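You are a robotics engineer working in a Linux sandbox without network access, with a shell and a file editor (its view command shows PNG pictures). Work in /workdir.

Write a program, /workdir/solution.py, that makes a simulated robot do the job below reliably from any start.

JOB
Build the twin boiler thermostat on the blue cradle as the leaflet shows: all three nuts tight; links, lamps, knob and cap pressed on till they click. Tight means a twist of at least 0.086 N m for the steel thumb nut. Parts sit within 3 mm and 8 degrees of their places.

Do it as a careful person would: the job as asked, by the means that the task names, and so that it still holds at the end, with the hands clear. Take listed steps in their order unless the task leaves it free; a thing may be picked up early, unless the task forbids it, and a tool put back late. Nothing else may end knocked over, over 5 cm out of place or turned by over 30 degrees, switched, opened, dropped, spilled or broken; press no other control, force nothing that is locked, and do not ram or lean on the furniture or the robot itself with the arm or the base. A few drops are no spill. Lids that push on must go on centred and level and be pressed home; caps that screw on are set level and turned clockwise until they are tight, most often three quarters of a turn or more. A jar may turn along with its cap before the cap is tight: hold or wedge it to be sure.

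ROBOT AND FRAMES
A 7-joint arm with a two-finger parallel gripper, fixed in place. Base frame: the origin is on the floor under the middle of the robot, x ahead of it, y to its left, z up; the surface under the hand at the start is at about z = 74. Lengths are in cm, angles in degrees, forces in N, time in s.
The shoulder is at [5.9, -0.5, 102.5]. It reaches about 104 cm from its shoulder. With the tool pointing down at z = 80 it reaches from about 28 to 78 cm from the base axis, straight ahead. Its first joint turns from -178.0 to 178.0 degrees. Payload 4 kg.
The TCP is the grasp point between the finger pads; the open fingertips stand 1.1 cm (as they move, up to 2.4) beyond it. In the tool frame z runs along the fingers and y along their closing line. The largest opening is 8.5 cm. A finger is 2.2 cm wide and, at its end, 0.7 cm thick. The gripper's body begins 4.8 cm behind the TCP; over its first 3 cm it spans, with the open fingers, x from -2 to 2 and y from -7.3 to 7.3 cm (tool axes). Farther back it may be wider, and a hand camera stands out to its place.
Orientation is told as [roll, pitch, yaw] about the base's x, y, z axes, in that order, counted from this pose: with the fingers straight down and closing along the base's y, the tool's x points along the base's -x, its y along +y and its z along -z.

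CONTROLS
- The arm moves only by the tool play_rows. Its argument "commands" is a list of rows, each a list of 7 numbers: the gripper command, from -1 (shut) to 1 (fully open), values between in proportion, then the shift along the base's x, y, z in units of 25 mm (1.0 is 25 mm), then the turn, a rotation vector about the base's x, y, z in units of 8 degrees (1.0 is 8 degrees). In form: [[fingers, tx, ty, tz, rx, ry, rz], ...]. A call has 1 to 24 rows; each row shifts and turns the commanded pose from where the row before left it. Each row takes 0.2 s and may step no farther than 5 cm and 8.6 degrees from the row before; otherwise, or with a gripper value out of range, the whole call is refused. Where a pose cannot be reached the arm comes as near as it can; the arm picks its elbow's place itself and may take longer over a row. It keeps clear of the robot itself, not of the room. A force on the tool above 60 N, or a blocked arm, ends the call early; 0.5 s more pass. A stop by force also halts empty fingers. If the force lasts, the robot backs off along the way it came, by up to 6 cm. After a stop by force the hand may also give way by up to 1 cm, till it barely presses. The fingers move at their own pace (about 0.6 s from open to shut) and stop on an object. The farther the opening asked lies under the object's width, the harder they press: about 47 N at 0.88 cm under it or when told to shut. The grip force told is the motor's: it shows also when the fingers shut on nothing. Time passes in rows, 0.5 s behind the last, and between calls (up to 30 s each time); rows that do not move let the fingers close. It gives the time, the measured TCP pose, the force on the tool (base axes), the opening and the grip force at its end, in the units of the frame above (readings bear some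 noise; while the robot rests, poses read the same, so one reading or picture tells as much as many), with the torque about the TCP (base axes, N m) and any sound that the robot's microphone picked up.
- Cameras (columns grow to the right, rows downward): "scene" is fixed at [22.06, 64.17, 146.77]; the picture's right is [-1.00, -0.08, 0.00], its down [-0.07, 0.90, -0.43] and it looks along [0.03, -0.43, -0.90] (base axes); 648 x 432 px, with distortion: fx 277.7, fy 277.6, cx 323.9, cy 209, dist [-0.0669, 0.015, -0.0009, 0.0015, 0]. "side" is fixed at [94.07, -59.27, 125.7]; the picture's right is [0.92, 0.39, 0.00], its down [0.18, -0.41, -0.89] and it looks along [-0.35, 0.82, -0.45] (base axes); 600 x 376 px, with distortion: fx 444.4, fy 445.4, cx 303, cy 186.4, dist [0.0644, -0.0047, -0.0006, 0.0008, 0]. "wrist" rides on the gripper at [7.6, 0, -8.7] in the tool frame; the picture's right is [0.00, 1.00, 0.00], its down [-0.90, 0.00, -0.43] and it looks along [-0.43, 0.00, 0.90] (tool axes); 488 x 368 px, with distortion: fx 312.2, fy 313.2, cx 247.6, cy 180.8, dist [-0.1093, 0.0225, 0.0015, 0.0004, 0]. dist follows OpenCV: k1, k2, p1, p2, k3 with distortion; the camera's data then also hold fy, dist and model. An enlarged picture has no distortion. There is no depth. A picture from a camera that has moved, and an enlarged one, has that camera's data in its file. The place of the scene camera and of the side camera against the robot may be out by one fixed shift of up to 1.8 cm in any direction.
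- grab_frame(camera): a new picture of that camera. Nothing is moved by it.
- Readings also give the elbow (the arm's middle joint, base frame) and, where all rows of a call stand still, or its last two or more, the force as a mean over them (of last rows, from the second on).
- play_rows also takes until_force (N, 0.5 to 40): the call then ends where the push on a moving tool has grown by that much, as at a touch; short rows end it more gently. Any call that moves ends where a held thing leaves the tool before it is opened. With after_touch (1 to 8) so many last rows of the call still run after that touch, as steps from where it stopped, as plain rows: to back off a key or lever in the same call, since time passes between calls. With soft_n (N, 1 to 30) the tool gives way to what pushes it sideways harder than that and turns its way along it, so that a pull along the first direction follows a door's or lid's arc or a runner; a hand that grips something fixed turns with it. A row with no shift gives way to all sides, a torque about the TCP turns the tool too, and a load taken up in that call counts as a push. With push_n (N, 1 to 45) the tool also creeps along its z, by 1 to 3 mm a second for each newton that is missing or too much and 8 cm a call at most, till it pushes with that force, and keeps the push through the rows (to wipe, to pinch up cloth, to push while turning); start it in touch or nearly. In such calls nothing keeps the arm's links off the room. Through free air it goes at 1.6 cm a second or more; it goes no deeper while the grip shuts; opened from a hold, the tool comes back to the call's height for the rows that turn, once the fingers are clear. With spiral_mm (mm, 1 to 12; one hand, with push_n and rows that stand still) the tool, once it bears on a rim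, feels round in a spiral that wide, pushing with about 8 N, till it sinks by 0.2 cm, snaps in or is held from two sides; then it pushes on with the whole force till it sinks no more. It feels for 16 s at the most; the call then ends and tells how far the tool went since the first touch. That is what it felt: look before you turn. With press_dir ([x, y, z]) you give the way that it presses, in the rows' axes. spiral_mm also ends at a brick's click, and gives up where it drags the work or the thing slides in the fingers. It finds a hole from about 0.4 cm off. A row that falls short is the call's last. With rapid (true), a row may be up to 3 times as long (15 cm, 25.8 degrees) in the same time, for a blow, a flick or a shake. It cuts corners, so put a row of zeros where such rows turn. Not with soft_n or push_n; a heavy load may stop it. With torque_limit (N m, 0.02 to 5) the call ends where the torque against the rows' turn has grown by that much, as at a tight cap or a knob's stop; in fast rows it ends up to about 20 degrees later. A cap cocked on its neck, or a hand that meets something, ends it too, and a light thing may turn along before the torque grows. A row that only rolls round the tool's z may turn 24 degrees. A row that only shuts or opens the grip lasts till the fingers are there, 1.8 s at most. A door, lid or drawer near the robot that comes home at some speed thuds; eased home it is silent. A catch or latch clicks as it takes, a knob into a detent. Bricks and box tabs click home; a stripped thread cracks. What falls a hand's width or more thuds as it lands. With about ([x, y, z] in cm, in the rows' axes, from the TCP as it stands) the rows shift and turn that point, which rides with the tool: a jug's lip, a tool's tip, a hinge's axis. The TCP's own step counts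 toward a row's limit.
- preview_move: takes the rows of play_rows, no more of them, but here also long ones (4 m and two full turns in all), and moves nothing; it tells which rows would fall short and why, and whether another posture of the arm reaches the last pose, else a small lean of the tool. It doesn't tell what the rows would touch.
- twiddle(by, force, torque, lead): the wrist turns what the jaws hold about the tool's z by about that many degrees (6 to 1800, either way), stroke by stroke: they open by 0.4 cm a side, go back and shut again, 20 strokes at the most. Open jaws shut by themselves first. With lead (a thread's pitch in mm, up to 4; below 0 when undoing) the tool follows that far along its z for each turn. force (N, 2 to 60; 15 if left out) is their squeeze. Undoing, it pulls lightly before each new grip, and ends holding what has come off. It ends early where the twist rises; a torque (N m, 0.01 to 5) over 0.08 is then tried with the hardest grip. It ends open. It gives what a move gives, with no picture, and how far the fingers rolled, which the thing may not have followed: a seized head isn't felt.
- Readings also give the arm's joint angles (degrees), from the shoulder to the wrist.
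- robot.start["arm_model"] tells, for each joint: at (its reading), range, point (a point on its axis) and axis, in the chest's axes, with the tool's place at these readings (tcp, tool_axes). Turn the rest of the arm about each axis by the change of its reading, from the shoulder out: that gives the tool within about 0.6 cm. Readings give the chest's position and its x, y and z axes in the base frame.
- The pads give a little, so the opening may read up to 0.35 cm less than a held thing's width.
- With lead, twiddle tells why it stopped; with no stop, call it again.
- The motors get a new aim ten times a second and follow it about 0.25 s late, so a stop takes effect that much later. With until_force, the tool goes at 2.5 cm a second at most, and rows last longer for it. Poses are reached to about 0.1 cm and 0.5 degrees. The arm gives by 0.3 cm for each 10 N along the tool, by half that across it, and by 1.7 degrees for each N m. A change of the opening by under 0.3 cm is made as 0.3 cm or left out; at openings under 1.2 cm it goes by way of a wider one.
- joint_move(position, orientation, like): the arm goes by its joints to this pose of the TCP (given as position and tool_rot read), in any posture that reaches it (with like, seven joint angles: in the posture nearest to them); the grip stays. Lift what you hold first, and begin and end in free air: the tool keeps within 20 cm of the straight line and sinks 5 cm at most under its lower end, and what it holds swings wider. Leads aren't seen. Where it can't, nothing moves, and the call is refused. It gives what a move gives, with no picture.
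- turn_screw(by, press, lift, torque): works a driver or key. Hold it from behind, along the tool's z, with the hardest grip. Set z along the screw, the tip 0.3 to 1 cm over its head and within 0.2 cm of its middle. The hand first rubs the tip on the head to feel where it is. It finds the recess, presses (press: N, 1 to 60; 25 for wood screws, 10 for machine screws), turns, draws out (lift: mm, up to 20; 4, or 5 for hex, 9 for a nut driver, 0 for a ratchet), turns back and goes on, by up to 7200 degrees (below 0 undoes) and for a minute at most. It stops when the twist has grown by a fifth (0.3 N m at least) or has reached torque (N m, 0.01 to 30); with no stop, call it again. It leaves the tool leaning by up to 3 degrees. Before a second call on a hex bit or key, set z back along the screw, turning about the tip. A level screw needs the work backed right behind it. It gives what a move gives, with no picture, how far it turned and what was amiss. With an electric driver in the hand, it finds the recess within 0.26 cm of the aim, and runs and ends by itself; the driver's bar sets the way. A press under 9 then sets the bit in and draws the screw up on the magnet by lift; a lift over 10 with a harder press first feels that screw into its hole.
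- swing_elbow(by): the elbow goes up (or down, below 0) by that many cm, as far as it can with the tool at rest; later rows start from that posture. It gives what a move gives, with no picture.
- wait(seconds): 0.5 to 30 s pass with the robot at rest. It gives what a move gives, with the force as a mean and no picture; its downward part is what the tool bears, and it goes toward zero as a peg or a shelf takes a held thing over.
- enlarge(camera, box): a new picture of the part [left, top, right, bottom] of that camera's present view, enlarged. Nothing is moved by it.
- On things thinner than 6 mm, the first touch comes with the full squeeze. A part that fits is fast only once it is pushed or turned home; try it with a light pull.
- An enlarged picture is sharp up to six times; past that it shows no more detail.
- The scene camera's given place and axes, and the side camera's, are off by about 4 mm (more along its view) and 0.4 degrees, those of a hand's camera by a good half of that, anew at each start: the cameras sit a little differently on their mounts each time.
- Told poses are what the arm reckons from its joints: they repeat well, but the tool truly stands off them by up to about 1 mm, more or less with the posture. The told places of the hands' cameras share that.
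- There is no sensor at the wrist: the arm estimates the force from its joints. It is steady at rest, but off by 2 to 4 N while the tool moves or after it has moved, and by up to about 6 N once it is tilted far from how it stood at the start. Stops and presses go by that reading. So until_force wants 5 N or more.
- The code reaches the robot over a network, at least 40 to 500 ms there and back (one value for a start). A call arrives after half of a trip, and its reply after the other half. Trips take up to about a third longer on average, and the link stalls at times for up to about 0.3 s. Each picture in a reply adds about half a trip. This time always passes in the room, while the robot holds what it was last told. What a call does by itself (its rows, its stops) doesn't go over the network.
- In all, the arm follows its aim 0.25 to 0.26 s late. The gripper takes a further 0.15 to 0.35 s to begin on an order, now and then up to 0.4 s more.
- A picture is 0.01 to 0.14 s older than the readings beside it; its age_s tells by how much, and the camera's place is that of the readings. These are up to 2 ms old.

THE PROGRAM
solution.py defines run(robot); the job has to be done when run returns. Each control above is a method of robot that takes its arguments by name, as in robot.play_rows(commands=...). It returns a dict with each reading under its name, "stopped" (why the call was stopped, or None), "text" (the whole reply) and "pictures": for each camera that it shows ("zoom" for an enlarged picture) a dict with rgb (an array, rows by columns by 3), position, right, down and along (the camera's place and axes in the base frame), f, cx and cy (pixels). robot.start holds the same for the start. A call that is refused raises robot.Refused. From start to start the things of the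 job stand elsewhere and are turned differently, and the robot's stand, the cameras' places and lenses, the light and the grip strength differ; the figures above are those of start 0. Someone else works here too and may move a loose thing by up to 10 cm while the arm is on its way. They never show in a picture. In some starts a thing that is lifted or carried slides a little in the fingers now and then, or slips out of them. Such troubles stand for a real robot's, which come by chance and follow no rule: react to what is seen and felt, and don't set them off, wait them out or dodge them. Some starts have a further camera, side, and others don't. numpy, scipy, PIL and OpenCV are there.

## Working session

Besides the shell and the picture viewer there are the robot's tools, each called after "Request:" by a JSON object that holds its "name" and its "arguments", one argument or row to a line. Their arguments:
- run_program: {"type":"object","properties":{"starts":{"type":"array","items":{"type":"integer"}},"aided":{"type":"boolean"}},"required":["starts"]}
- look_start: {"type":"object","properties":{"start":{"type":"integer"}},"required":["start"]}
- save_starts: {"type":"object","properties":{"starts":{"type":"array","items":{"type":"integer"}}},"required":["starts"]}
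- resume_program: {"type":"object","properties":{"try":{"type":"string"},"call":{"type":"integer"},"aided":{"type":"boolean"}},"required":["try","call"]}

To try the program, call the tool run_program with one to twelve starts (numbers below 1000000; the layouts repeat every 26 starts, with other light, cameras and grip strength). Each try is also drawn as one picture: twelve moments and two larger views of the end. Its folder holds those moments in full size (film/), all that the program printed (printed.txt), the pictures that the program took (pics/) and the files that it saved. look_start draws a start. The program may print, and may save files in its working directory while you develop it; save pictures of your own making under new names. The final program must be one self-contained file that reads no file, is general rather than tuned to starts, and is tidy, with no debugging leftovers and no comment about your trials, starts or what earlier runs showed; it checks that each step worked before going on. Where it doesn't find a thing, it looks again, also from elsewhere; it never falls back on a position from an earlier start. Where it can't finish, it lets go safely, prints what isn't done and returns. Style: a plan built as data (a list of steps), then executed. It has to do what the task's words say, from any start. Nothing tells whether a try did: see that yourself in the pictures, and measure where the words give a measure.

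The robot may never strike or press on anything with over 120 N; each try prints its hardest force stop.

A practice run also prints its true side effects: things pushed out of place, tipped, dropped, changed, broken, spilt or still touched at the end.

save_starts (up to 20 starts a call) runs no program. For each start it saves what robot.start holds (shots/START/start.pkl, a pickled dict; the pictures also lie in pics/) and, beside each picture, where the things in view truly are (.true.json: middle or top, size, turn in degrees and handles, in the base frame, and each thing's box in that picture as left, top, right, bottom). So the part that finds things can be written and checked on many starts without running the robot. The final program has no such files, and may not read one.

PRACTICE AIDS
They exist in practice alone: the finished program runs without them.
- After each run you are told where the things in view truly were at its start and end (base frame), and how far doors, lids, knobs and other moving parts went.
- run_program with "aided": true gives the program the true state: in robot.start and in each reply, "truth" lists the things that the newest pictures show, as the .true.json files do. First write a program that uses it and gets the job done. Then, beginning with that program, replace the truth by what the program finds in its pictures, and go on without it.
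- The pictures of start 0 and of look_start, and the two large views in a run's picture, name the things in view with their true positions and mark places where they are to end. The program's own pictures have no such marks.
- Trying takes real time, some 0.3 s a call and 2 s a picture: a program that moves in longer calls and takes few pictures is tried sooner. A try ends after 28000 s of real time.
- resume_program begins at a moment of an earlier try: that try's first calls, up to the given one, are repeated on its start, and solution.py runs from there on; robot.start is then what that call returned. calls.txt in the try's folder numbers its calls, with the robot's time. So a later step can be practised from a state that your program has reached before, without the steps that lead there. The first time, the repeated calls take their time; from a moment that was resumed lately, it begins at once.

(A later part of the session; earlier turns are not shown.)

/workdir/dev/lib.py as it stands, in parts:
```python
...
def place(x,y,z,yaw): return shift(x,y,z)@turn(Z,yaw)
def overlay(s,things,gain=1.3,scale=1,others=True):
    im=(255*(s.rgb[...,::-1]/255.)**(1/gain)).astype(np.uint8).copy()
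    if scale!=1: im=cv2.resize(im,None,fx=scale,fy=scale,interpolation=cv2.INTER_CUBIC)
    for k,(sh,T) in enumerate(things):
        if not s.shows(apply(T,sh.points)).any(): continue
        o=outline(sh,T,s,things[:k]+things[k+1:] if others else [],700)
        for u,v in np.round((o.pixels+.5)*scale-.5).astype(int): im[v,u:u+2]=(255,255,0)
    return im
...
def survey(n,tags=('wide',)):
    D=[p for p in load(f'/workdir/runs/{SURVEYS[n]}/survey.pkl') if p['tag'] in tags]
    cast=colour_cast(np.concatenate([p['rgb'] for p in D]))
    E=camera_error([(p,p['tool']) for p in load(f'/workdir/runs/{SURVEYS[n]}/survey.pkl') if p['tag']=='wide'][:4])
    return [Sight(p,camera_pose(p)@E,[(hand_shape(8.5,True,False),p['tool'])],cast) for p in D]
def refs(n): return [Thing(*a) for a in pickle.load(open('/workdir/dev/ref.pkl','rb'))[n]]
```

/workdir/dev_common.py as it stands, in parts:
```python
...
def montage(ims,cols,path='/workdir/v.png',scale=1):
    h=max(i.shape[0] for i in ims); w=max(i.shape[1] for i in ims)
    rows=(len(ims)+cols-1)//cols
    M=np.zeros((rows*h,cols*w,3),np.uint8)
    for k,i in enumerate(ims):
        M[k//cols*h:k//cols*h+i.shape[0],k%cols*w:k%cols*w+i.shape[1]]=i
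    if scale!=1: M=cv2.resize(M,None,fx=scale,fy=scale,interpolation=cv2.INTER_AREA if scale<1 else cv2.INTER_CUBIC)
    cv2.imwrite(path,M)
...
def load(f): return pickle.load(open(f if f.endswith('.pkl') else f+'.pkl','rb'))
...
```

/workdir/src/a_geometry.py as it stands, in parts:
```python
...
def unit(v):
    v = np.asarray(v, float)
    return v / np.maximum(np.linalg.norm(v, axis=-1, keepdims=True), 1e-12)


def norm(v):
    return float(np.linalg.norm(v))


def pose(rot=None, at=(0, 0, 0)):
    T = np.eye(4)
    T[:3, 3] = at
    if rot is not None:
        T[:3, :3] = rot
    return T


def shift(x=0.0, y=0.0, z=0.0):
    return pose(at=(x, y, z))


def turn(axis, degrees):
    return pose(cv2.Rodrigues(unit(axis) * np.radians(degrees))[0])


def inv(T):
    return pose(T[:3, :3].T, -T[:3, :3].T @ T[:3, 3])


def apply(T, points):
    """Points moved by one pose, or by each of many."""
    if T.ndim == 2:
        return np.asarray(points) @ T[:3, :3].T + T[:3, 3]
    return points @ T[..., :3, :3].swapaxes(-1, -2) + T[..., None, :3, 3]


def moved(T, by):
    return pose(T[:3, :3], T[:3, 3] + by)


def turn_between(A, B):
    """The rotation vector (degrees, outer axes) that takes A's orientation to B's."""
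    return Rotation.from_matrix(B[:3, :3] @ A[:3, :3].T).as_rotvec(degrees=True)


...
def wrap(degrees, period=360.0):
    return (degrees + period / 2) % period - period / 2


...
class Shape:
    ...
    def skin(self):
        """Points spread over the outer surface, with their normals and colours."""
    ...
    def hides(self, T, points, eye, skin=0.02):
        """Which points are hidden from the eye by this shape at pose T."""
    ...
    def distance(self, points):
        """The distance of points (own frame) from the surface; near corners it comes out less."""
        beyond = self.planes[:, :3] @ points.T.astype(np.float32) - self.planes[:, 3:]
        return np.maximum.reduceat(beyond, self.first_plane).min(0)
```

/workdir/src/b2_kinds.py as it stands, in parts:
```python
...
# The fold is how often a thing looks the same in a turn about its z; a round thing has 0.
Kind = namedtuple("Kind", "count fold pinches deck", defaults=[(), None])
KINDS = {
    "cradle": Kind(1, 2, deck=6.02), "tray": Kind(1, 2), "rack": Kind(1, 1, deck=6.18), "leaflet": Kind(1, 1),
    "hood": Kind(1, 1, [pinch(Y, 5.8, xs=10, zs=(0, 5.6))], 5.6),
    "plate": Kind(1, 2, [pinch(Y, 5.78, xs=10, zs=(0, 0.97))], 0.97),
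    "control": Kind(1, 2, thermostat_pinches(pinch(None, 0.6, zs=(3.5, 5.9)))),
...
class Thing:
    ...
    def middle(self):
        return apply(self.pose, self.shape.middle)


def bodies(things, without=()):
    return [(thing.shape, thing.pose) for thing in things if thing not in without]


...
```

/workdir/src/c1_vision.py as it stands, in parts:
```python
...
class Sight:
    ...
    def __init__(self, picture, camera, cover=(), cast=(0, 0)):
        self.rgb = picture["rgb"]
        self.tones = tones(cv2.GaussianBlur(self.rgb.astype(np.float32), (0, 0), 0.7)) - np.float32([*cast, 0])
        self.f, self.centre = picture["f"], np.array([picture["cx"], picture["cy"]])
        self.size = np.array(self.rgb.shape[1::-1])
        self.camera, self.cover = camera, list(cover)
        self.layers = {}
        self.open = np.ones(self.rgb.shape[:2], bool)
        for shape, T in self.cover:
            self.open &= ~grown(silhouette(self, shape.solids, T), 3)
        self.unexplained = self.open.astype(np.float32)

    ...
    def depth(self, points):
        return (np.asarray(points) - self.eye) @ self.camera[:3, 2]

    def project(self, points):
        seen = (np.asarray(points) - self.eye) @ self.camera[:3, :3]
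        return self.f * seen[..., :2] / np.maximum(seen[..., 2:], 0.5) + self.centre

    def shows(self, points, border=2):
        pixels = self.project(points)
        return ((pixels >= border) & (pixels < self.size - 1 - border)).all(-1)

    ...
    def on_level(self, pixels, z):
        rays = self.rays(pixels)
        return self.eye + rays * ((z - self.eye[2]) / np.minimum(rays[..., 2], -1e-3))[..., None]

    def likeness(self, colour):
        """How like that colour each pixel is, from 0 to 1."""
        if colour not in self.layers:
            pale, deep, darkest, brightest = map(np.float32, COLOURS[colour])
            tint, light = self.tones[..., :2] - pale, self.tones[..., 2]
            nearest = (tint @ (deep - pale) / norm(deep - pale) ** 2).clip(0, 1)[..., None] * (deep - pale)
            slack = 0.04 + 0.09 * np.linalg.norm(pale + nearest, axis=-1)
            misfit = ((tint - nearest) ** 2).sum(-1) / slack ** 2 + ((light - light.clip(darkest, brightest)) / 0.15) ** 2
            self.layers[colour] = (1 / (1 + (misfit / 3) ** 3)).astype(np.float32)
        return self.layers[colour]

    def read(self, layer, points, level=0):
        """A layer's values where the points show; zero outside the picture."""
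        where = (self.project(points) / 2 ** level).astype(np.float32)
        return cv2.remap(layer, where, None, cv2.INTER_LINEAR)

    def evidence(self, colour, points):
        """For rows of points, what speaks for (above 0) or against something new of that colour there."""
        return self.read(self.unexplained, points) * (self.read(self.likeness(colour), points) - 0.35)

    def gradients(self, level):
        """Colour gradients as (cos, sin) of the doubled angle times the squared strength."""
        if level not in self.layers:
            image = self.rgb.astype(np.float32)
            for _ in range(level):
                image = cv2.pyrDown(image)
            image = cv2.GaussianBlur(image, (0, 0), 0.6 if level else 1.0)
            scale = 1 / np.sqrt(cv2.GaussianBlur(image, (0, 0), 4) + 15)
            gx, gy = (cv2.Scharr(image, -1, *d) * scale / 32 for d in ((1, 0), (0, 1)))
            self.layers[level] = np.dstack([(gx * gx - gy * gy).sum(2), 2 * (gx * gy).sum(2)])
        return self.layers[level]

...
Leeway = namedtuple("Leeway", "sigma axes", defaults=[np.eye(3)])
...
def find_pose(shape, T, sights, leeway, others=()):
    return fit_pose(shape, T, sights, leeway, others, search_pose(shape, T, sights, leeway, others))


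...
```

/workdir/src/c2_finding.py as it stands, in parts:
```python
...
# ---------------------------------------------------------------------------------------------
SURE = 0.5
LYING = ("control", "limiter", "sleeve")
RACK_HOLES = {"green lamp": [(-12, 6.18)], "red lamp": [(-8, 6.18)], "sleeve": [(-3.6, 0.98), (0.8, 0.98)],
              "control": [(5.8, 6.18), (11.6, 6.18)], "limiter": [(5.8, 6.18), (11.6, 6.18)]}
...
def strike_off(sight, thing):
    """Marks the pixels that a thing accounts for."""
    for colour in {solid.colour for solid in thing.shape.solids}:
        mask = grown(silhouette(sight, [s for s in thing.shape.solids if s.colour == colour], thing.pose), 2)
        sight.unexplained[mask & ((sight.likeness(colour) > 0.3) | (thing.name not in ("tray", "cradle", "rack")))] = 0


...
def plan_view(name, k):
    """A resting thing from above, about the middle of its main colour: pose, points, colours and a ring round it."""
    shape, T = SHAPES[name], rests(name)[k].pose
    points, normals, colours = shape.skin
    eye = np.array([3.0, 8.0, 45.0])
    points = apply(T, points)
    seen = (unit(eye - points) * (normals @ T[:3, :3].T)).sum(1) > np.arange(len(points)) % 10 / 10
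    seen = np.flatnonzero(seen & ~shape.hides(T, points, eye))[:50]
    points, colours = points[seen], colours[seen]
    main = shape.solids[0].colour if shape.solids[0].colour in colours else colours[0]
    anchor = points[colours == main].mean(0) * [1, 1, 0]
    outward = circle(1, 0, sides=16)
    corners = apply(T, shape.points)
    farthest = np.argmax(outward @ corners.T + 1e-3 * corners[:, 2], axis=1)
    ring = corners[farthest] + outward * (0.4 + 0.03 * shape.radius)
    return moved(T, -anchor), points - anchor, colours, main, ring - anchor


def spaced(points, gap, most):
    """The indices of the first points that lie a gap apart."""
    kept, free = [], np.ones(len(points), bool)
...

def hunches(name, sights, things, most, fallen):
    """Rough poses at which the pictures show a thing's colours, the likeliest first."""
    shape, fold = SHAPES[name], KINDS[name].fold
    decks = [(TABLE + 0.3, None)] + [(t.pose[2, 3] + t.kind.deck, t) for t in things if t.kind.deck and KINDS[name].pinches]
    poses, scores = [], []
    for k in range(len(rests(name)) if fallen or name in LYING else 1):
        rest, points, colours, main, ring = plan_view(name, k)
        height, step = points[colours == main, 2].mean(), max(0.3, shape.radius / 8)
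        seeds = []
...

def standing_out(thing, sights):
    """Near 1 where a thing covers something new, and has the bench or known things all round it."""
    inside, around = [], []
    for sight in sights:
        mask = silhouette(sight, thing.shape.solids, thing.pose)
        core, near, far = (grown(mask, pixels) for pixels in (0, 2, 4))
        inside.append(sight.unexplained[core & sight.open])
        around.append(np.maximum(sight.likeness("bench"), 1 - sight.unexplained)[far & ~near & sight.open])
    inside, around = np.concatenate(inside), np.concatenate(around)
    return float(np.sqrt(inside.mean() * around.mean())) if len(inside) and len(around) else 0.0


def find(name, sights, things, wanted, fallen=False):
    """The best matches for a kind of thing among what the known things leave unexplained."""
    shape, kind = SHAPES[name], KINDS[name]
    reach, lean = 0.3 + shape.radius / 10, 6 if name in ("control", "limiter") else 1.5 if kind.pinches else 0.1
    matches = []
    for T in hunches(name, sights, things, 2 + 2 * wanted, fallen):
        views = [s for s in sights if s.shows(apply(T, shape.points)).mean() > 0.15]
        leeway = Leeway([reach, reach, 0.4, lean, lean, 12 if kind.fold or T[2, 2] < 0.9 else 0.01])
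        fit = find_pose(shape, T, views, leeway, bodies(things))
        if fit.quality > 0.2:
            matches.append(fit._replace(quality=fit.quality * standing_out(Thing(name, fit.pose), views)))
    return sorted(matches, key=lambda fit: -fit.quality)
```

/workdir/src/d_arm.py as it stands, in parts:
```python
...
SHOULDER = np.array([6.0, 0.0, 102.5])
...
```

View /workdir/v.png

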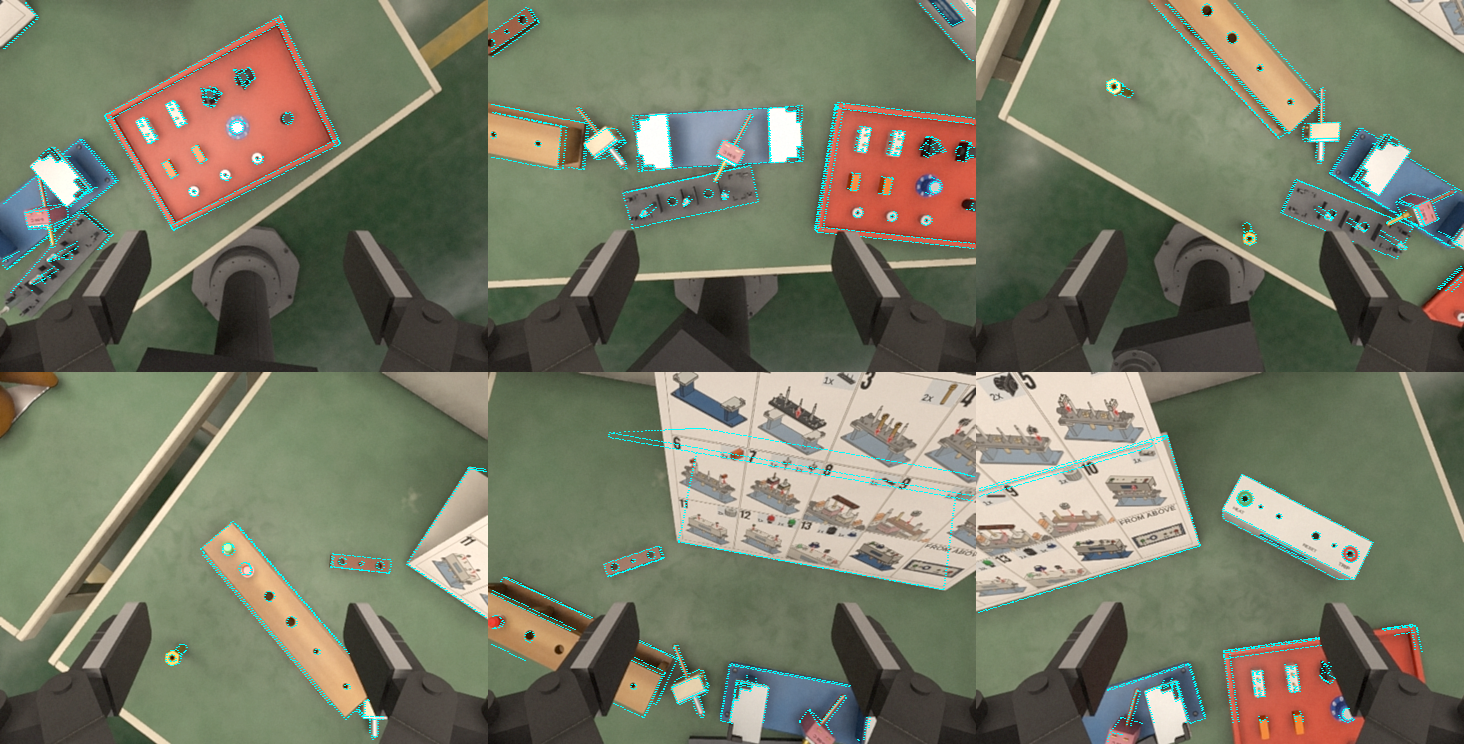

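```bash
cd /workdir; python3 - <<'E'
p='/workdir/src/c2_finding.py'; s=open(p).read()
a=s.index('def hunches'); b=s.index('def standing_out')
s=s[:a]+'''def spots(sights, colour, z, size, step):
    """Places at height z where the pictures show patches of a colour that are about that size."""
    found = []
    for sight in sights:
        blur = 0.5 * size * sight.f / (sight.eye[2] - z)
        patches = cv2.blur(sight.likeness(colour) * sight.unexplained, (int(3 * blur) + 1,) * 2)
        skip = int(blur / 4) + 1
        found.append(sight.on_level(np.argwhere(patches[::skip, ::skip] > 0.25)[:, ::-1] * skip, z))
    found = np.concatenate(found)
    found = found[np.unique((found[:, :2] / step).round() @ [1, 1e4], return_index=True)[1]]
    return found[np.abs(np.linalg.norm((found - SHOULDER)[:, :2], axis=1) - 65) < 40][:30000]


def hunches(name, sights, things, fallen, near):
    """Rough poses at which the pictures show a thing's colours: a few for each of the likeliest places."""
    shape, kind = SHAPES[name], KINDS[name]
    decks = [(TABLE + 0.3, None)] + [(t.pose[2, 3] + t.kind.deck, t) for t in things if t.kind.deck and kind.pinches]
    poses, scores = [], []
    for k in range(len(rests(name)) if fallen else 2 if name in LYING else 1):
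        rest, points, colours, main, ring = plan_view(name, k)
        key, step = points[colours == main], max(0.25, shape.radius / 10)

        def score(seeds, yaw):
            inside, outside = (seeds[:, None] + apply(turn(Z, yaw), p) for p in (points, ring))
            total = sum(sum(s.evidence(c, inside[:, colours == c]).sum(1) for c in set(colours)) / len(points)
                        - s.evidence(main, outside).clip(0).mean(1) for s in sights)
            return total / np.sqrt(1 + sum(s.read(s.unexplained, inside).mean(1) for s in sights))

        seeds = []
        for level, deck in decks:
            found = spots(sights, main, level + key[:, 2].mean(), key[:, :2].std(0).min(), step) * [1, 1, 0] + level * Z
            seeds.append(found if deck is None else found[deck.shape.distance(apply(inv(deck.pose), found)) < 0.3])
        seeds = np.concatenate(seeds)
        seeds = seeds if near is None else seeds[np.linalg.norm((seeds - near)[:, :2], axis=1) < shape.radius + 1]
        if len(seeds) > 300:
            seeds = seeds[np.argsort(-np.maximum.reduce([score(seeds, yaw) for yaw in (0, 45, 90, 135)]))[:300]]
        period = 360 if abs(rest[2, 2]) < 0.99 or not kind.pinches else 360 / kind.fold if kind.fold else 1
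        for yaw in np.arange(0, period, 10 if shape.radius > 8 else 20) if len(seeds) else ():
            worth = score(seeds, yaw)
            for i in np.argsort(-worth)[:40]:
                T = moved(turn(Z, yaw) @ rest, seeds[i])
                if worth[i] > 0.05 and (kind.pinches or T[:2, 1] @ unit(T[:2, 3]) > 0.2):
                    poses.append(T)
                    scores.append(worth[i])
    poses = np.array([poses[i] for i in np.argsort(scores)[::-1]]).reshape(-1, 4, 4)
    places = apply(poses, shape.middle[None])[:, 0] / min(shape.radius, 6)
    looks = np.c_[poses[:, :3, 2], poses[:, 2, :2] ** 2, poses[:, :3, 0] * (kind.fold == 1)]
    chosen = []
    for i, most in zip(spaced(places, 0.9, 4), (4, 3, 2, 2)):
        here = np.linalg.norm(places - places[i], axis=1) < 0.45
        chosen += list(poses[here][spaced(looks[here], 0.9, most)])
    docked = [rack.pose @ shift(x, 0, z) @ turn(Z, yaw) for rack in things if rack.name == "rack"
              for x, z in RACK_HOLES.get(name, ()) for yaw in (range(0, 360 // kind.fold, 45) if kind.fold else [0])]
    return chosen + [T for T in docked if any(
        s.evidence(shape.solids[0].colour, apply(T, shape.skin[0])[None]).clip(0).mean() > 0.02 for s in sights)]


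def best_views(shape, T, sights, most=3):
    """The sharpest pictures of a thing, one from each place."""
    points = apply(T, shape.skin[0][:60])[None]
    worth = [s.read(s.open.astype(np.float32), points).mean() ** 2 * s.f / s.depth(points[0]).mean() for s in sights]
    ranked = [sights[i] for i in np.argsort(worth)[::-1] if worth[i] > 0.1 * max(worth)]
    return [ranked[i] for i in spaced(np.array([s.eye for s in ranked]), 1, most)]


'''+s[b:]
a=s.index('def find(name')
s=s[:a]+'''def find(name, sights, things, fallen=False, near=None):
    """The best matches for a kind of thing among what the known things leave unexplained."""
    shape, kind = SHAPES[name], KINDS[name]
    reach, lean = 0.3 + shape.radius / 10, 6 if name in LYING[:2] else 1.0 if kind.pinches else 0.1
    widest = [s for s in sights if not any(o.f < s.f and norm(o.eye - s.eye) < 1 for o in sights)]
    matches = []
    for T in hunches(name, widest, things, fallen, near):
        views = best_views(shape, T, sights)
        leeway = Leeway([reach, reach, 0.3, lean, lean, 12 if kind.fold or T[2, 2] < 0.9 else 0.01])
        fit = find_pose(shape, T, views, leeway, bodies(things))
        if fit.quality > 0.2:
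            matches.append(fit._replace(quality=fit.quality * standing_out(Thing(name, fit.pose), views)))
    return sorted(matches, key=lambda fit: -fit.quality)
'''
open(p,'w').write(s)
E
cat > det.py <<'E'
from dev.lib import *
def same(t,r):
    if norm(t.middle-r.middle)>(1.5 if t.name in('leaflet',) else .9): return False
    k=t.kind.fold or 72
    return min(norm(turn_between(t.pose,r.pose@turn(Z,360*i/k))) for i in range(k))<(20 if t.name!='sleeve' else 35)
for n in map(int,sys.argv[1:]):
    S=survey(n,('wide','tile')); things=[]; R=refs(n); t=time.time(); out=[]
    for name,kind in KINDS.items():
        line=[]
        for i in range(kind.count):
            M=find(name,S,things)
            if not M: line.append('NONE'); break
            g=Thing(name,M[0].pose); ok=lambda f:any(same(Thing(name,f.pose),r) for r in R if r.name==name)
            line.append(('%d' if ok(M[0]) else 'BAD%d')%(100*M[0].quality))
            for f in [f for f in M[1:] if not ok(f)][:1]: line[-1]+=('~' if norm(Thing(name,f.pose).middle-g.middle)<1.2 else 'x')+'%d'%(100*f.quality)
            things.append(g)
            for s in S: strike_off(s,g)
        out.append(name[:5]+' '+','.join(line))
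    print(n,round(time.time()-t),'s',' | '.join(out),flush=True)
    pickle.dump([(t.name,t.pose) for t in things],open(f'/tmp/things{n}.pkl','wb'))
E
(python3 det.py 0 3 5 8 9 > /tmp/a.txt &  python3 det.py 12 14 22 23 17 >/tmp/b.txt; wait); cat /tmp/a.txt /tmp/b.txt
```

```text
0 98 s cradl 51x8 | tray 75x45 | rack 58x51 | leafl BAD33x29 | hood 65~56 | plate 83x19 | contr 53~53 | limit 52~50 | bar 72x9 | sleev 60x36,40x37 | knob 62 | link 75x27,BAD27x12 | termi 58x35,49x35 | gland 46~35,58~39 | green 37 | red l 51x22 | cap 51x34 | nut 72x19,69x19,68x26
3 56 s cradl 66x8 | tray 74 | rack 64x48 | leafl 84x25 | hood 82~65 | plate 89x18 | contr 47~41 | limit 58~47 | bar 88 | sleev 74x35,50x35 | knob 64 | link 77,74 | termi 60,59x22 | gland BAD34~33,BAD29~29 | green 61 | red l 61 | cap 52x36 | nut 78,77x30,72x30
5 49 s cradl 73x16 | tray 77 | rack 63x47 | leafl 77x32 | hood 80~62 | plate 89x29 | contr 70~52 | limit 62~49 | bar 86 | sleev 82x47,BAD47~46 | knob 68 | link 76,76 | termi 66x11,64x11 | gland 58~38,50~35 | green 57 | red l 60 | cap 57x41 | nut 67,67x26,66x26
8 58 s cradl 64x14 | tray 71 | rack 61x56 | leafl 80x57 | hood 82x17 | plate 84x17 | contr 61~33 | limit 68~47 | bar 92 | sleev 83x34,80x36 | knob 65 | link 75,75 | termi 60~13,60x12 | gland 54~36,56x36 | green 55 | red l 58 | cap 56x36 | nut 65,63,60x25
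9 54 s cradl 62x15 | tray 71 | rack 61x49 | leafl 69x30 | hood 74~60 | plate 77x23 | contr 58~45 | limit 60~49 | bar 72x13 | sleev 63~46,56x38 | knob 66 | link 70,70x2 | termi 62x21,53x21 | gland BAD38~34,BAD35~33 | green 52 | red l 55x24 | cap 54x8 | nut 79,75x22,59x27
12 62 s cradl 75x22 | tray 81 | rack 62x54 | leafl BAD89~89 | hood 82~69 | plate 83x23 | contr 68~55 | limit 72~57 | bar 88 | sleev 81x37,76x37 | knob 69 | link 82,69x12 | termi 65x18,61x18 | gland 53x38,BAD38~37 | green 66 | red l 67~39 | cap 63x26 | nut 72,69x18,60x25
14 74 s cradl 57x7 | tray 72x47 | rack 61x41 | leafl 77x34 | hood 69~60 | plate 78x20 | contr 62~46 | limit 60~44 | bar 84 | sleev 76x41,54~41 | knob 60 | link 73,72 | termi 60x16,54x16 | gland 52~38,49~33 | green 62~43 | red l BAD63x23 | cap 50x6 | nut 66,64x27,63x27
22 52 s cradl 73x4 | tray 83x20 | rack 60x47 | leafl BAD28x22 | hood BAD36x34 | plate 69x48 | contr 72~70 | limit 65~50 | bar 88 | sleev 82x34,77x34 | knob 65 | link 75,73x5 | termi 62x46,59x46 | gland 57x38,BAD38~37 | green 69 | red l 80 | cap 53x22 | nut 69x26,64x33,BAD33~30
23 60 s cradl 64x9 | tray 74x22 | rack 64x47 | leafl 74x32 | hood 77~62 | plate 86x21 | contr 62~49 | limit 65~46 | bar 83 | sleev 82x39,70x39 | knob 66 | link 64,62x7 | termi 63,59x16 | gland 53~35,52~34 | green 55 | red l 61x19 | cap 51x22 | nut 77,64x22,59x28
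17 46 s cradl 61x5 | tray 75x43 | rack 57x41 | leafl 79x38 | hood 79~64 | plate 69x46 | contr 49~44 | limit 56~50 | bar 69 | sleev 83x34,79x34 | knob 53 | link 71,69x14 | termi 54,53x12 | gland 49x34,BAD34~34 | green 61 | red l 58~50 | cap 46x41 | nut 57,56x29,51x36
```

```bash
cd /workdir; cat > t.py <<'E'
from dev.lib import *
ims=[]
for n,names in ((14,['red lamp']),(5,['sleeve']),(0,['link','sleeve']),(12,['leaflet']),(0,['leaflet']),(22,['leaflet']),(3,['gland','sleeve'])):
    S=survey(n,('wide','tile')); th=[Thing(*a) for a in pickle.load(open(f'/tmp/things{n}.pkl','rb'))]
    for name in names:
        t=[t for t in th if t.name==name][-1]
        for s in best_views(t.shape,t.pose,S,2 if name in('sleeve',) else 1):
            im=overlay(s,[(t.shape,t.pose)],1.5,1 if name=='leaflet' else 3)
            if name!='leaflet':
                u,v=(s.project(t.middle)*3).astype(int); im=cv2.copyMakeBorder(im,200,200,200,200,0)[v+50:v+350,u+50:u+350]
            else: im=cv2.resize(im,(300,229))
            ims.append(im)
montage(ims,5)
E
python3 t.py; python3 -m cProfile -s tottime det.py 17 | head -24 | cut -c1-150
```

```text
17 45 s cradl 61x5 | tray 75x43 | rack 57x41 | leafl 79x38 | hood 79~64 | plate 69x46 | contr 49~44 | limit 56~50 | bar 69 | sleev 83x34,79x34 | knob 
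         6410764 function calls (6392504 primitive calls) in 45.061 seconds

   Ordered by: internal time

   ncalls  tottime  percall  cumtime  percall filename:lineno(function)
    47672   16.914    0.000   16.961    0.000 c1_vision.py:54(project)
    34230    4.023    0.000    4.023    0.000 {remap}
   433448    3.926    0.000    3.926    0.000 {method 'reduce' of 'numpy.ufunc' objects}
   190255    2.206    0.000    2.237    0.000 a_geometry.py:45(apply)
    16819    1.858    0.000    4.265    0.000 c1_vision.py:70(likeness)
    47049    1.825    0.000    4.576    0.000 a_geometry.py:203(hides)
    22970    0.880    0.000    0.880    0.000 {method 'reduceat' of 'numpy.ufunc' objects}
   158420    0.769    0.000    2.399    0.000 _linalg.py:2623(norm)
     7589    0.726    0.000    4.281    0.001 c1_vision.py:168(<genexpr>)
    30533    0.688    0.000   19.911    0.001 c1_vision.py:81(read)
     3697    0.611    0.000    1.542    0.000 c1_vision.py:102(edge_strength)
    91327    0.593    0.000    0.593    0.000 {Rodrigues}
    81419    0.433    0.000    0.433    0.000 {method 'astype' of 'numpy.ndarray' objects}
     3392    0.406    0.000    0.406    0.000 {method 'nonzero' of 'numpy.ndarray' objects}
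     1428    0.358    0.000    0.416    0.000 c2_finding.py:83(<genexpr>)
      112    0.348    0.003    0.526    0.005 a_geometry.py:220(distance)
   103271    0.340    0.000    0.960    0.000 a_geometry.py:16(unit)
      113    0.326    0.003   14.082    0.125 c1_vision.py:176(search_pose)
```

View /workdir/v.png

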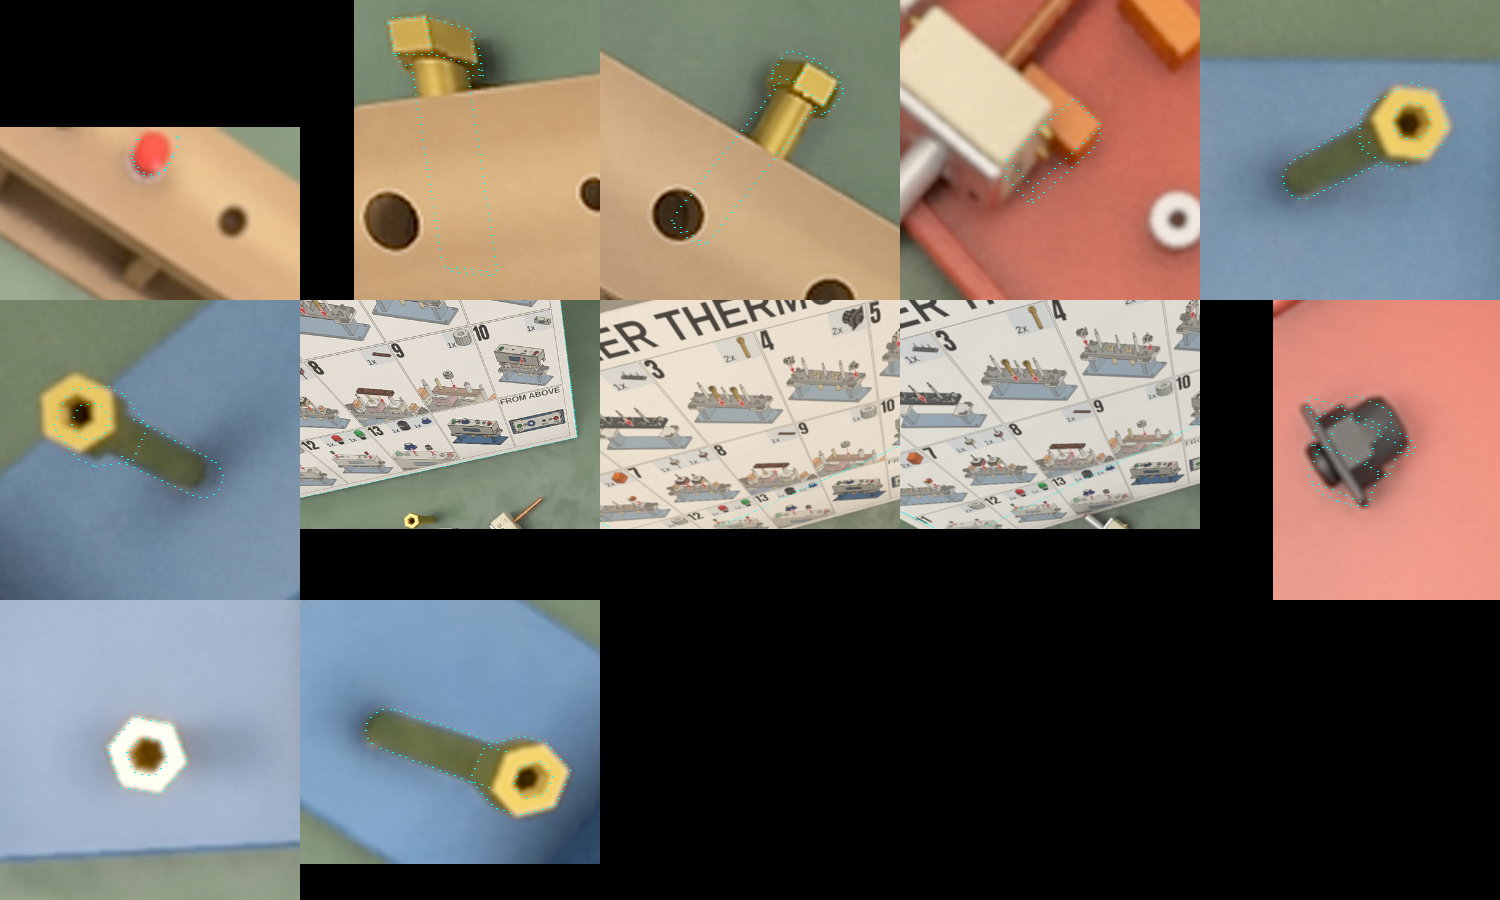

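```bash
cd /workdir; python3 - <<'E'
p='/workdir/src/c1_vision.py'; s=open(p).read()
s=s.replace('''        seen = (np.asarray(points) - self.eye) @ self.camera[:3, :3]
        return self.f * seen[..., :2] / np.maximum(seen[..., 2:], 0.5) + self.centre
''','''        points = np.asarray(points)
        if not points.size:
            return points[..., :2]
        return cv2.perspectiveTransform(points.reshape(1, -1, 3), self.matrix).reshape(*points.shape[:-1], 2)
''')
s=s.replace('''        self.layers = {}
''','''        self.matrix = np.array([[self.f, 0, picture["cx"]], [0, self.f, picture["cy"]], [0, 0, 1]]) @ inv(camera)[:3]
        self.layers = {}
''',1)
s=s.replace('''    def read(self, layer, points, level=0):
        """A layer's values where the points show; zero outside the picture."""
        where = (self.project(points) / 2 ** level).astype(np.float32)
        return cv2.remap(layer, where, None, cv2.INTER_LINEAR)
''','''    def read(self, layer, points):
        """A layer's values where rows of points show; zero outside the picture."""
        return cv2.remap(layer, self.project(points.astype(np.float32)), None, cv2.INTER_LINEAR)
''')
a=s.index('    def evidence'); b=s.index('    def gradients')
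s=s[:a]+'''    def evidence(self, colour):
        """What speaks for (above 0) or against something new of that colour at each pixel."""
        return self.unexplained * (self.likeness(colour) - np.float32(0.35))

'''+s[b:]
s=s.replace('''            self.layers[colour] = (1 / (1 + (misfit / 3) ** 3)).astype(np.float32)
''','''            glare = (light > 5.35) * (colour in ("brass", "copper", "cream"))
            self.layers[colour] = np.maximum(1 / (1 + (misfit / 3) ** 3), 0.55 * glare).astype(np.float32)
''')
open(p,'w').write(s)

p='/workdir/src/b2_kinds.py'; s=open(p).read()
s=s.replace('"count fold pinches deck", defaults=[(), None]','"count fold pinches decks", defaults=[(), ()]')
s=s.replace('Kind(1, 2, deck=6.02), "tray": Kind(1, 2), "rack": Kind(1, 1, deck=6.18), "leaflet": Kind(1, 1),','Kind(1, 2, decks=[0.8, 6.02]), "tray": Kind(1, 2, decks=[0.4]), "rack": Kind(1, 1, decks=[6.18]),\n    "leaflet": Kind(1, 1),')
s=s.replace('], 5.6)','], [5.6])').replace('], 0.97)','], [0.97])')
open(p,'w').write(s)

p='/workdir/src/c2_finding.py'; s=open(p).read()
s=s.replace('& ~shape.hides(T, points, eye))[:50]','& ~shape.hides(T, points, eye) & (points[:, 2] < 12))[:50]')
a=s.index('    outward = circle'); b=s.index('    return moved(T, -anchor)')
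s=s[:a]+'''    corners = apply(T, shape.points)
    corners = corners[corners[:, 2] < 12]
    corners = corners[cv2.convexHull(corners[:, :2].astype(np.float32), returnPoints=False).ravel()]
    corners = np.vstack([corners, corners[:1]])
    way = np.r_[0, np.linalg.norm(np.diff(corners[:, :2], axis=0), axis=1).cumsum()]
    ring = np.array([np.interp(np.linspace(0, way[-1], 24, endpoint=False), way, c) for c in corners.T]).T
    ring += unit(np.cross(np.roll(ring, -1, axis=0) - np.roll(ring, 1, axis=0), Z)) * (0.3 + 0.04 * shape.radius)
'''+s[b:]
s=s.replace('''    decks = [(TABLE + 0.3, None)] + [(t.pose[2, 3] + t.kind.deck, t) for t in things if t.kind.deck and kind.pinches]
''','''    decks = [(TABLE, None)] + [(t.pose[2, 3] + z, t) for t in things for z in t.kind.decks if kind.pinches]
''')
a=s.index('        def score(seeds'); b=s.index('        seeds = seeds if near is None')
s=s[:a]+'''        layers = [{c: s.evidence(c) for c in {*colours}} for s in sights]

        def score(seeds, yaw):
            inside, outside = (np.float32(seeds)[:, None] + np.float32(apply(turn(Z, yaw), p)) for p in (points, ring))
            total, views = np.zeros(len(seeds)), np.ones(len(seeds))
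            for s, layer in zip(sights, layers):
                k = s.shows(seeds, -s.f * shape.radius / 40)
                if k.any():
                    total[k] += sum(s.read(layer[c], inside[k][:, colours == c]).sum(1) for c in layer) / len(points)
                    total[k] -= s.read(layer[main], outside[k]).clip(0).mean(1)
                    views[k] += s.read(s.unexplained, inside[k]).mean(1)
            return total / np.sqrt(views)

        seeds = []
        for level, deck in decks:
            found = spots(sights, main, level + key[:, 2].mean(), key[:, :2].std(0).min(), step) * [1, 1, 0] + level * Z
            seeds.append(found if deck is None else found[deck.shape.distance(apply(inv(deck.pose), found)) < 0.2])
        seeds = np.concatenate(seeds)
        for t in things if kind.pinches else ():
            seeds = seeds[t.shape.distance(apply(inv(t.pose), seeds + 0.15 * Z)) > 0]
'''+s[b:]
s=s.replace('''zip(spaced(places, 0.9, 4), (4, 3, 2, 2))''','''zip(spaced(places, 0.9, 4), (7, 2, 2, 1))''').replace('spaced(looks[here], 0.9, most)','spaced(looks[here], 0.7, most)')
s=s.replace('s.evidence(shape.solids[0].colour, apply(T, shape.skin[0])[None]).clip(0)','s.read(s.evidence(shape.solids[0].colour), apply(T, shape.skin[0])[None]).clip(0)')
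s=s.replace('''        leeway = Leeway([reach, reach, 0.3, lean,''','''        leeway = Leeway([reach, reach, 0.15 + lean / 12, lean,''')
open(p,'w').write(s)
E
(python3 det.py 0 3 5 8 9 > /tmp/a.txt &  python3 det.py 12 14 22 23 17 >/tmp/b.txt; wait); cat /tmp/a.txt /tmp/b.txt
```

```text
0 32 s cradl 50x9 | tray 74x43 | rack 58x48 | leafl BAD20x19 | hood NONE | plate 84x23 | contr BAD53 | limit 53~49 | bar 72 | sleev 60x13,46x13 | knob 59x3 | link 75x20,42x21 | termi 50x33,49x33 | gland 48~34,BAD37~30 | green 38 | red l 52x24 | cap 50x31 | nut 65x18,64x18,64x18
3 28 s cradl 68x3 | tray 71x43 | rack 64x46 | leafl 81x27 | hood 81 | plate 89 | contr 49~42 | limit 58~49 | bar 88 | sleev 77x15,56x19 | knob 65 | link 75,74 | termi 60x13,59x13 | gland 51~33,49~33 | green 62 | red l 61 | cap 51x38 | nut 75,74,60x24
5 31 s cradl 69x22 | tray 74 | rack 63x39 | leafl BAD31x30 | hood NONE | plate 89x25 | contr 69~50 | limit 61~52 | bar 86 | sleev 82x45,BAD50x45 | knob 68 | link 76,75 | termi 65x35,63x35 | gland 59~36,51~36 | green 53 | red l 61x20 | cap 57x40 | nut 67,67x13,65x13
8 33 s cradl 63x13 | tray 82x45 | rack 56x52 | leafl 80x43 | hood 82 | plate 84x20 | contr 61~29 | limit 67~53 | bar 92 | sleev 82x34,81x36 | knob 66 | link 75,75 | termi 61x11,60x11 | gland 56x36,54~36 | green 52~51 | red l 60 | cap 56x29 | nut 65,65x25,64x25
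9 35 s cradl 61x23 | tray 71x25 | rack 64x47 | leafl 68x26 | hood 74 | plate 71x25 | contr 59~45 | limit 61~55 | bar 73x14 | sleev 63~46,57x36 | knob 65 | link 70x10,69x10 | termi 63,56x12 | gland 53~36,52~33 | green 52 | red l 56x34 | cap 54x25 | nut 78x22,75x22,55x28
12 29 s cradl 75x18 | tray 80 | rack 66x57 | leafl 74x41 | hood NONE | plate 84x49 | contr 68~58 | limit 72x14 | bar 88x12 | sleev 81x37,76x37 | knob 69 | link 82x14,69x14 | termi 65x14,62x23 | gland 53x37,58~37 | green 48 | red l 54x31 | cap 63x44 | nut 72,69x24,60x24
14 32 s cradl 57x7 | tray 73x46 | rack 58x46 | leafl 78x30 | hood BAD15 | plate 78x23 | contr 63~47 | limit 60~52 | bar 84x9 | sleev 76x41,55~41 | knob 59 | link 67x13,32x16 | termi BAD26x15,BAD20x15 | gland 52~37,49~32 | green 51 | red l BAD57x24 | cap 49x8 | nut 67,64x23,63x23
22 25 s cradl 73x5 | tray 83 | rack 60x45 | leafl 62x18 | hood NONE | plate 68x48 | contr 71~70 | limit 66~51 | bar 88 | sleev 82x34,76x35 | knob 65 | link 74x17,73x17 | termi 62x11,60x35 | gland 56~36,58~35 | green 69 | red l 80x16 | cap 55x27 | nut 68x34,64x34,60x34
23 41 s cradl 64x9 | tray 73x28 | rack 64x47 | leafl BAD26x15 | hood BAD29~28 | plate 87x20 | contr 61~50 | limit 65~42 | bar 83 | sleev 81x33,74x35 | knob 66 | link 64x17,62x17 | termi 64x39,60x39 | gland BAD35~35,BAD31~30 | green 54 | red l 60x19 | cap 51x23 | nut 77,64x24,59x24
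17 35 s cradl 60x3 | tray 76x47 | rack 57x42 | leafl BAD20x18 | hood 79 | plate 68x22 | contr 49~46 | limit BAD51~49 | bar 69 | sleev 79x33,78x49 | knob 53 | link 71,68x17 | termi 55x36,53x36 | gland 49~33,48~35 | green 68 | red l 49 | cap 46x36 | nut 58x16,56x18,51x21
```

```bash
cd /workdir; python3 - <<'E'
p='/workdir/src/c2_finding.py'; s=open(p).read()
a=s.index('        if len(seeds) > 300'); b=s.index('    poses = np.array([poses[i]')
s=s[:a]+'''        period = 360 if abs(rest[2, 2]) < 0.99 or not kind.pinches else 360 / kind.fold if kind.fold else 1
        yaws = [yaw for yaw in np.arange(0, period, 8 if shape.radius > 8 else 20)
                if len(seeds) and (kind.pinches or abs(wrap(yaw + 90 - BENCH_SIDE)) < 70)]
        if len(seeds) > 400:
            seeds = seeds[np.argsort(-np.maximum.reduce([score(seeds, yaw) for yaw in yaws[::2] if yaw < 180 or not kind.pinches]))[:400]]
        for yaw in yaws:
            worth = score(seeds, yaw)
            for i in np.argsort(-worth)[:40]:
                if worth[i] > 0.05:
                    poses.append(moved(turn(Z, yaw) @ rest, seeds[i]))
                    scores.append(worth[i])
'''+s[b:]
s=s.replace('SURE = 0.5\n','SURE = 0.5\nBENCH_SIDE = 42\n')
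open(p,'w').write(s)
E
(python3 det.py 0 3 5 8 9 > /tmp/a.txt &  python3 det.py 12 14 22 23 17 >/tmp/b.txt; wait); cat /tmp/a.txt /tmp/b.txt
```

```text
0 17 s cradl 50x8 | tray 74x17 | rack 58x27 | leafl 44x19 | hood NONE | plate 83x27 | contr BAD53 | limit 53~49 | bar 73 | sleev 60x13,45x13 | knob 59 | link 75x20,42x21 | termi 49x19,49x23 | gland 48~34,BAD37~30 | green 38 | red l 53x24 | cap 50x31 | nut 65,64,63x23
3 16 s cradl 68x7 | tray 76x41 | rack 64x45 | leafl 81x31 | hood 81 | plate 89x55 | contr 49~42 | limit 58~49 | bar 88 | sleev 77x15,56x19 | knob 66 | link 77,74x22 | termi 60x11,58x11 | gland 52~33,49~32 | green 63 | red l 61 | cap 52x38 | nut 78,76x8,71x24
5 16 s cradl 69x18 | tray 74 | rack 63x39 | leafl BAD30~29 | hood 80~65 | plate 89x24 | contr 69~50 | limit 61~53 | bar 86 | sleev 82x45,BAD45x44 | knob 68 | link 76,75 | termi 63x34,65x34 | gland 59~36,51~36 | green 53 | red l 61 | cap 57x40 | nut 67,67x33,65x33
8 17 s cradl 63x13 | tray 79 | rack 57x48 | leafl 80x26 | hood BAD10 | plate 84x16 | contr NONE | limit 67~47 | bar 92 | sleev 82x35,81x36 | knob 65 | link 75,74 | termi 61x29,60x29 | gland 55~35,56~35 | green 52~50 | red l 59 | cap 56x29 | nut 63x9,60x9,58x9
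9 16 s cradl 61x23 | tray 76 | rack 64x47 | leafl 68x24 | hood 74 | plate 71x25 | contr 59~45 | limit 61~55 | bar 73x14 | sleev 63~46,57x42 | knob 65 | link 70x10,69x10 | termi 62,55x18 | gland 54~37,52~33 | green 52 | red l 55x34 | cap 54x25 | nut 78x22,75x22,55x28
12 19 s cradl 75x23 | tray 77 | rack 66x57 | leafl 74x27 | hood NONE | plate 84 | contr 68~58 | limit 72~57 | bar 88x12 | sleev 81x35,76x35 | knob 69 | link 78x14,69x14 | termi 65x14,61x23 | gland 53~36,57~35 | green 48 | red l 54x31 | cap 63x44 | nut 71,64x24,60x24
14 20 s cradl 57x19 | tray 73 | rack 58x44 | leafl BAD26x25 | hood BAD36x14 | plate 78x26 | contr 63~46 | limit 60~52 | bar 84 | sleev 76x41,55~41 | knob 61x13 | link 70,71x13 | termi 55x44,BAD44x29 | gland 52~35,49~32 | green 52 | red l BAD57x24 | cap 51x8 | nut 67x21,64x21,63x21
22 15 s cradl 73x4 | tray 83 | rack 60x45 | leafl 72x16 | hood 82x36 | plate 68x48 | contr 71~70 | limit 66~51 | bar 88 | sleev 82x45,76x45 | knob 65 | link 74x17,73x17 | termi 62x15,60x15 | gland 56~36,58~35 | green 69 | red l 80 | cap 55x27 | nut 68x34,64x34,60x34
23 18 s cradl 64x8 | tray 75 | rack 64x47 | leafl BAD28x17 | hood 77x42 | plate 87x21 | contr 61~50 | limit 65~46 | bar 83 | sleev 81x42,74x42 | knob 66 | link 64x17,62x17 | termi 64x39,60x39 | gland BAD35~35,BAD31~31 | green 54 | red l 60x19 | cap 51x23 | nut 77,64x24,59x24
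17 16 s cradl 60x18 | tray 76 | rack 57x42 | leafl 79x21 | hood 80x7 | plate 68x28 | contr 49~46 | limit 56~51 | bar 69 | sleev 79x38,78x38 | knob 53 | link 71,68x17 | termi 55x11,53x11 | gland 49~33,48~35 | green 68 | red l 49 | cap 46x36 | nut 58,56x8,51x8
```

```bash
cd /workdir; cat > t.py <<'E'
from dev.lib import *
ims=[]
for n,name in ((0,'hood'),(8,'hood'),(12,'hood'),(14,'hood'),(5,'leaflet'),(14,'leaflet'),(23,'leaflet'),(0,'leaflet')):
    S=survey(n,('wide',)); th=[Thing(*a) for a in pickle.load(open(f'/tmp/things{n}.pkl','rb'))]; r=[t for t in refs(n) if t.name==name][0]
    for t in th[:4 if name=='hood' else 3]:
        for s in S: strike_off(s,t)
    s=best_views(r.shape,r.pose,S,1)[0] if name=='hood' else S[4]
    im=overlay(s,[(t.shape,t.pose) for t in th if t.name==name],1.2); e=s.evidence('white')
    ims.append(np.vstack([im,np.dstack([(128+e*190).astype(np.uint8)]*3)]))
montage(ims,4,scale=.75)
E
python3 t.py
```

```text
(no output)
```

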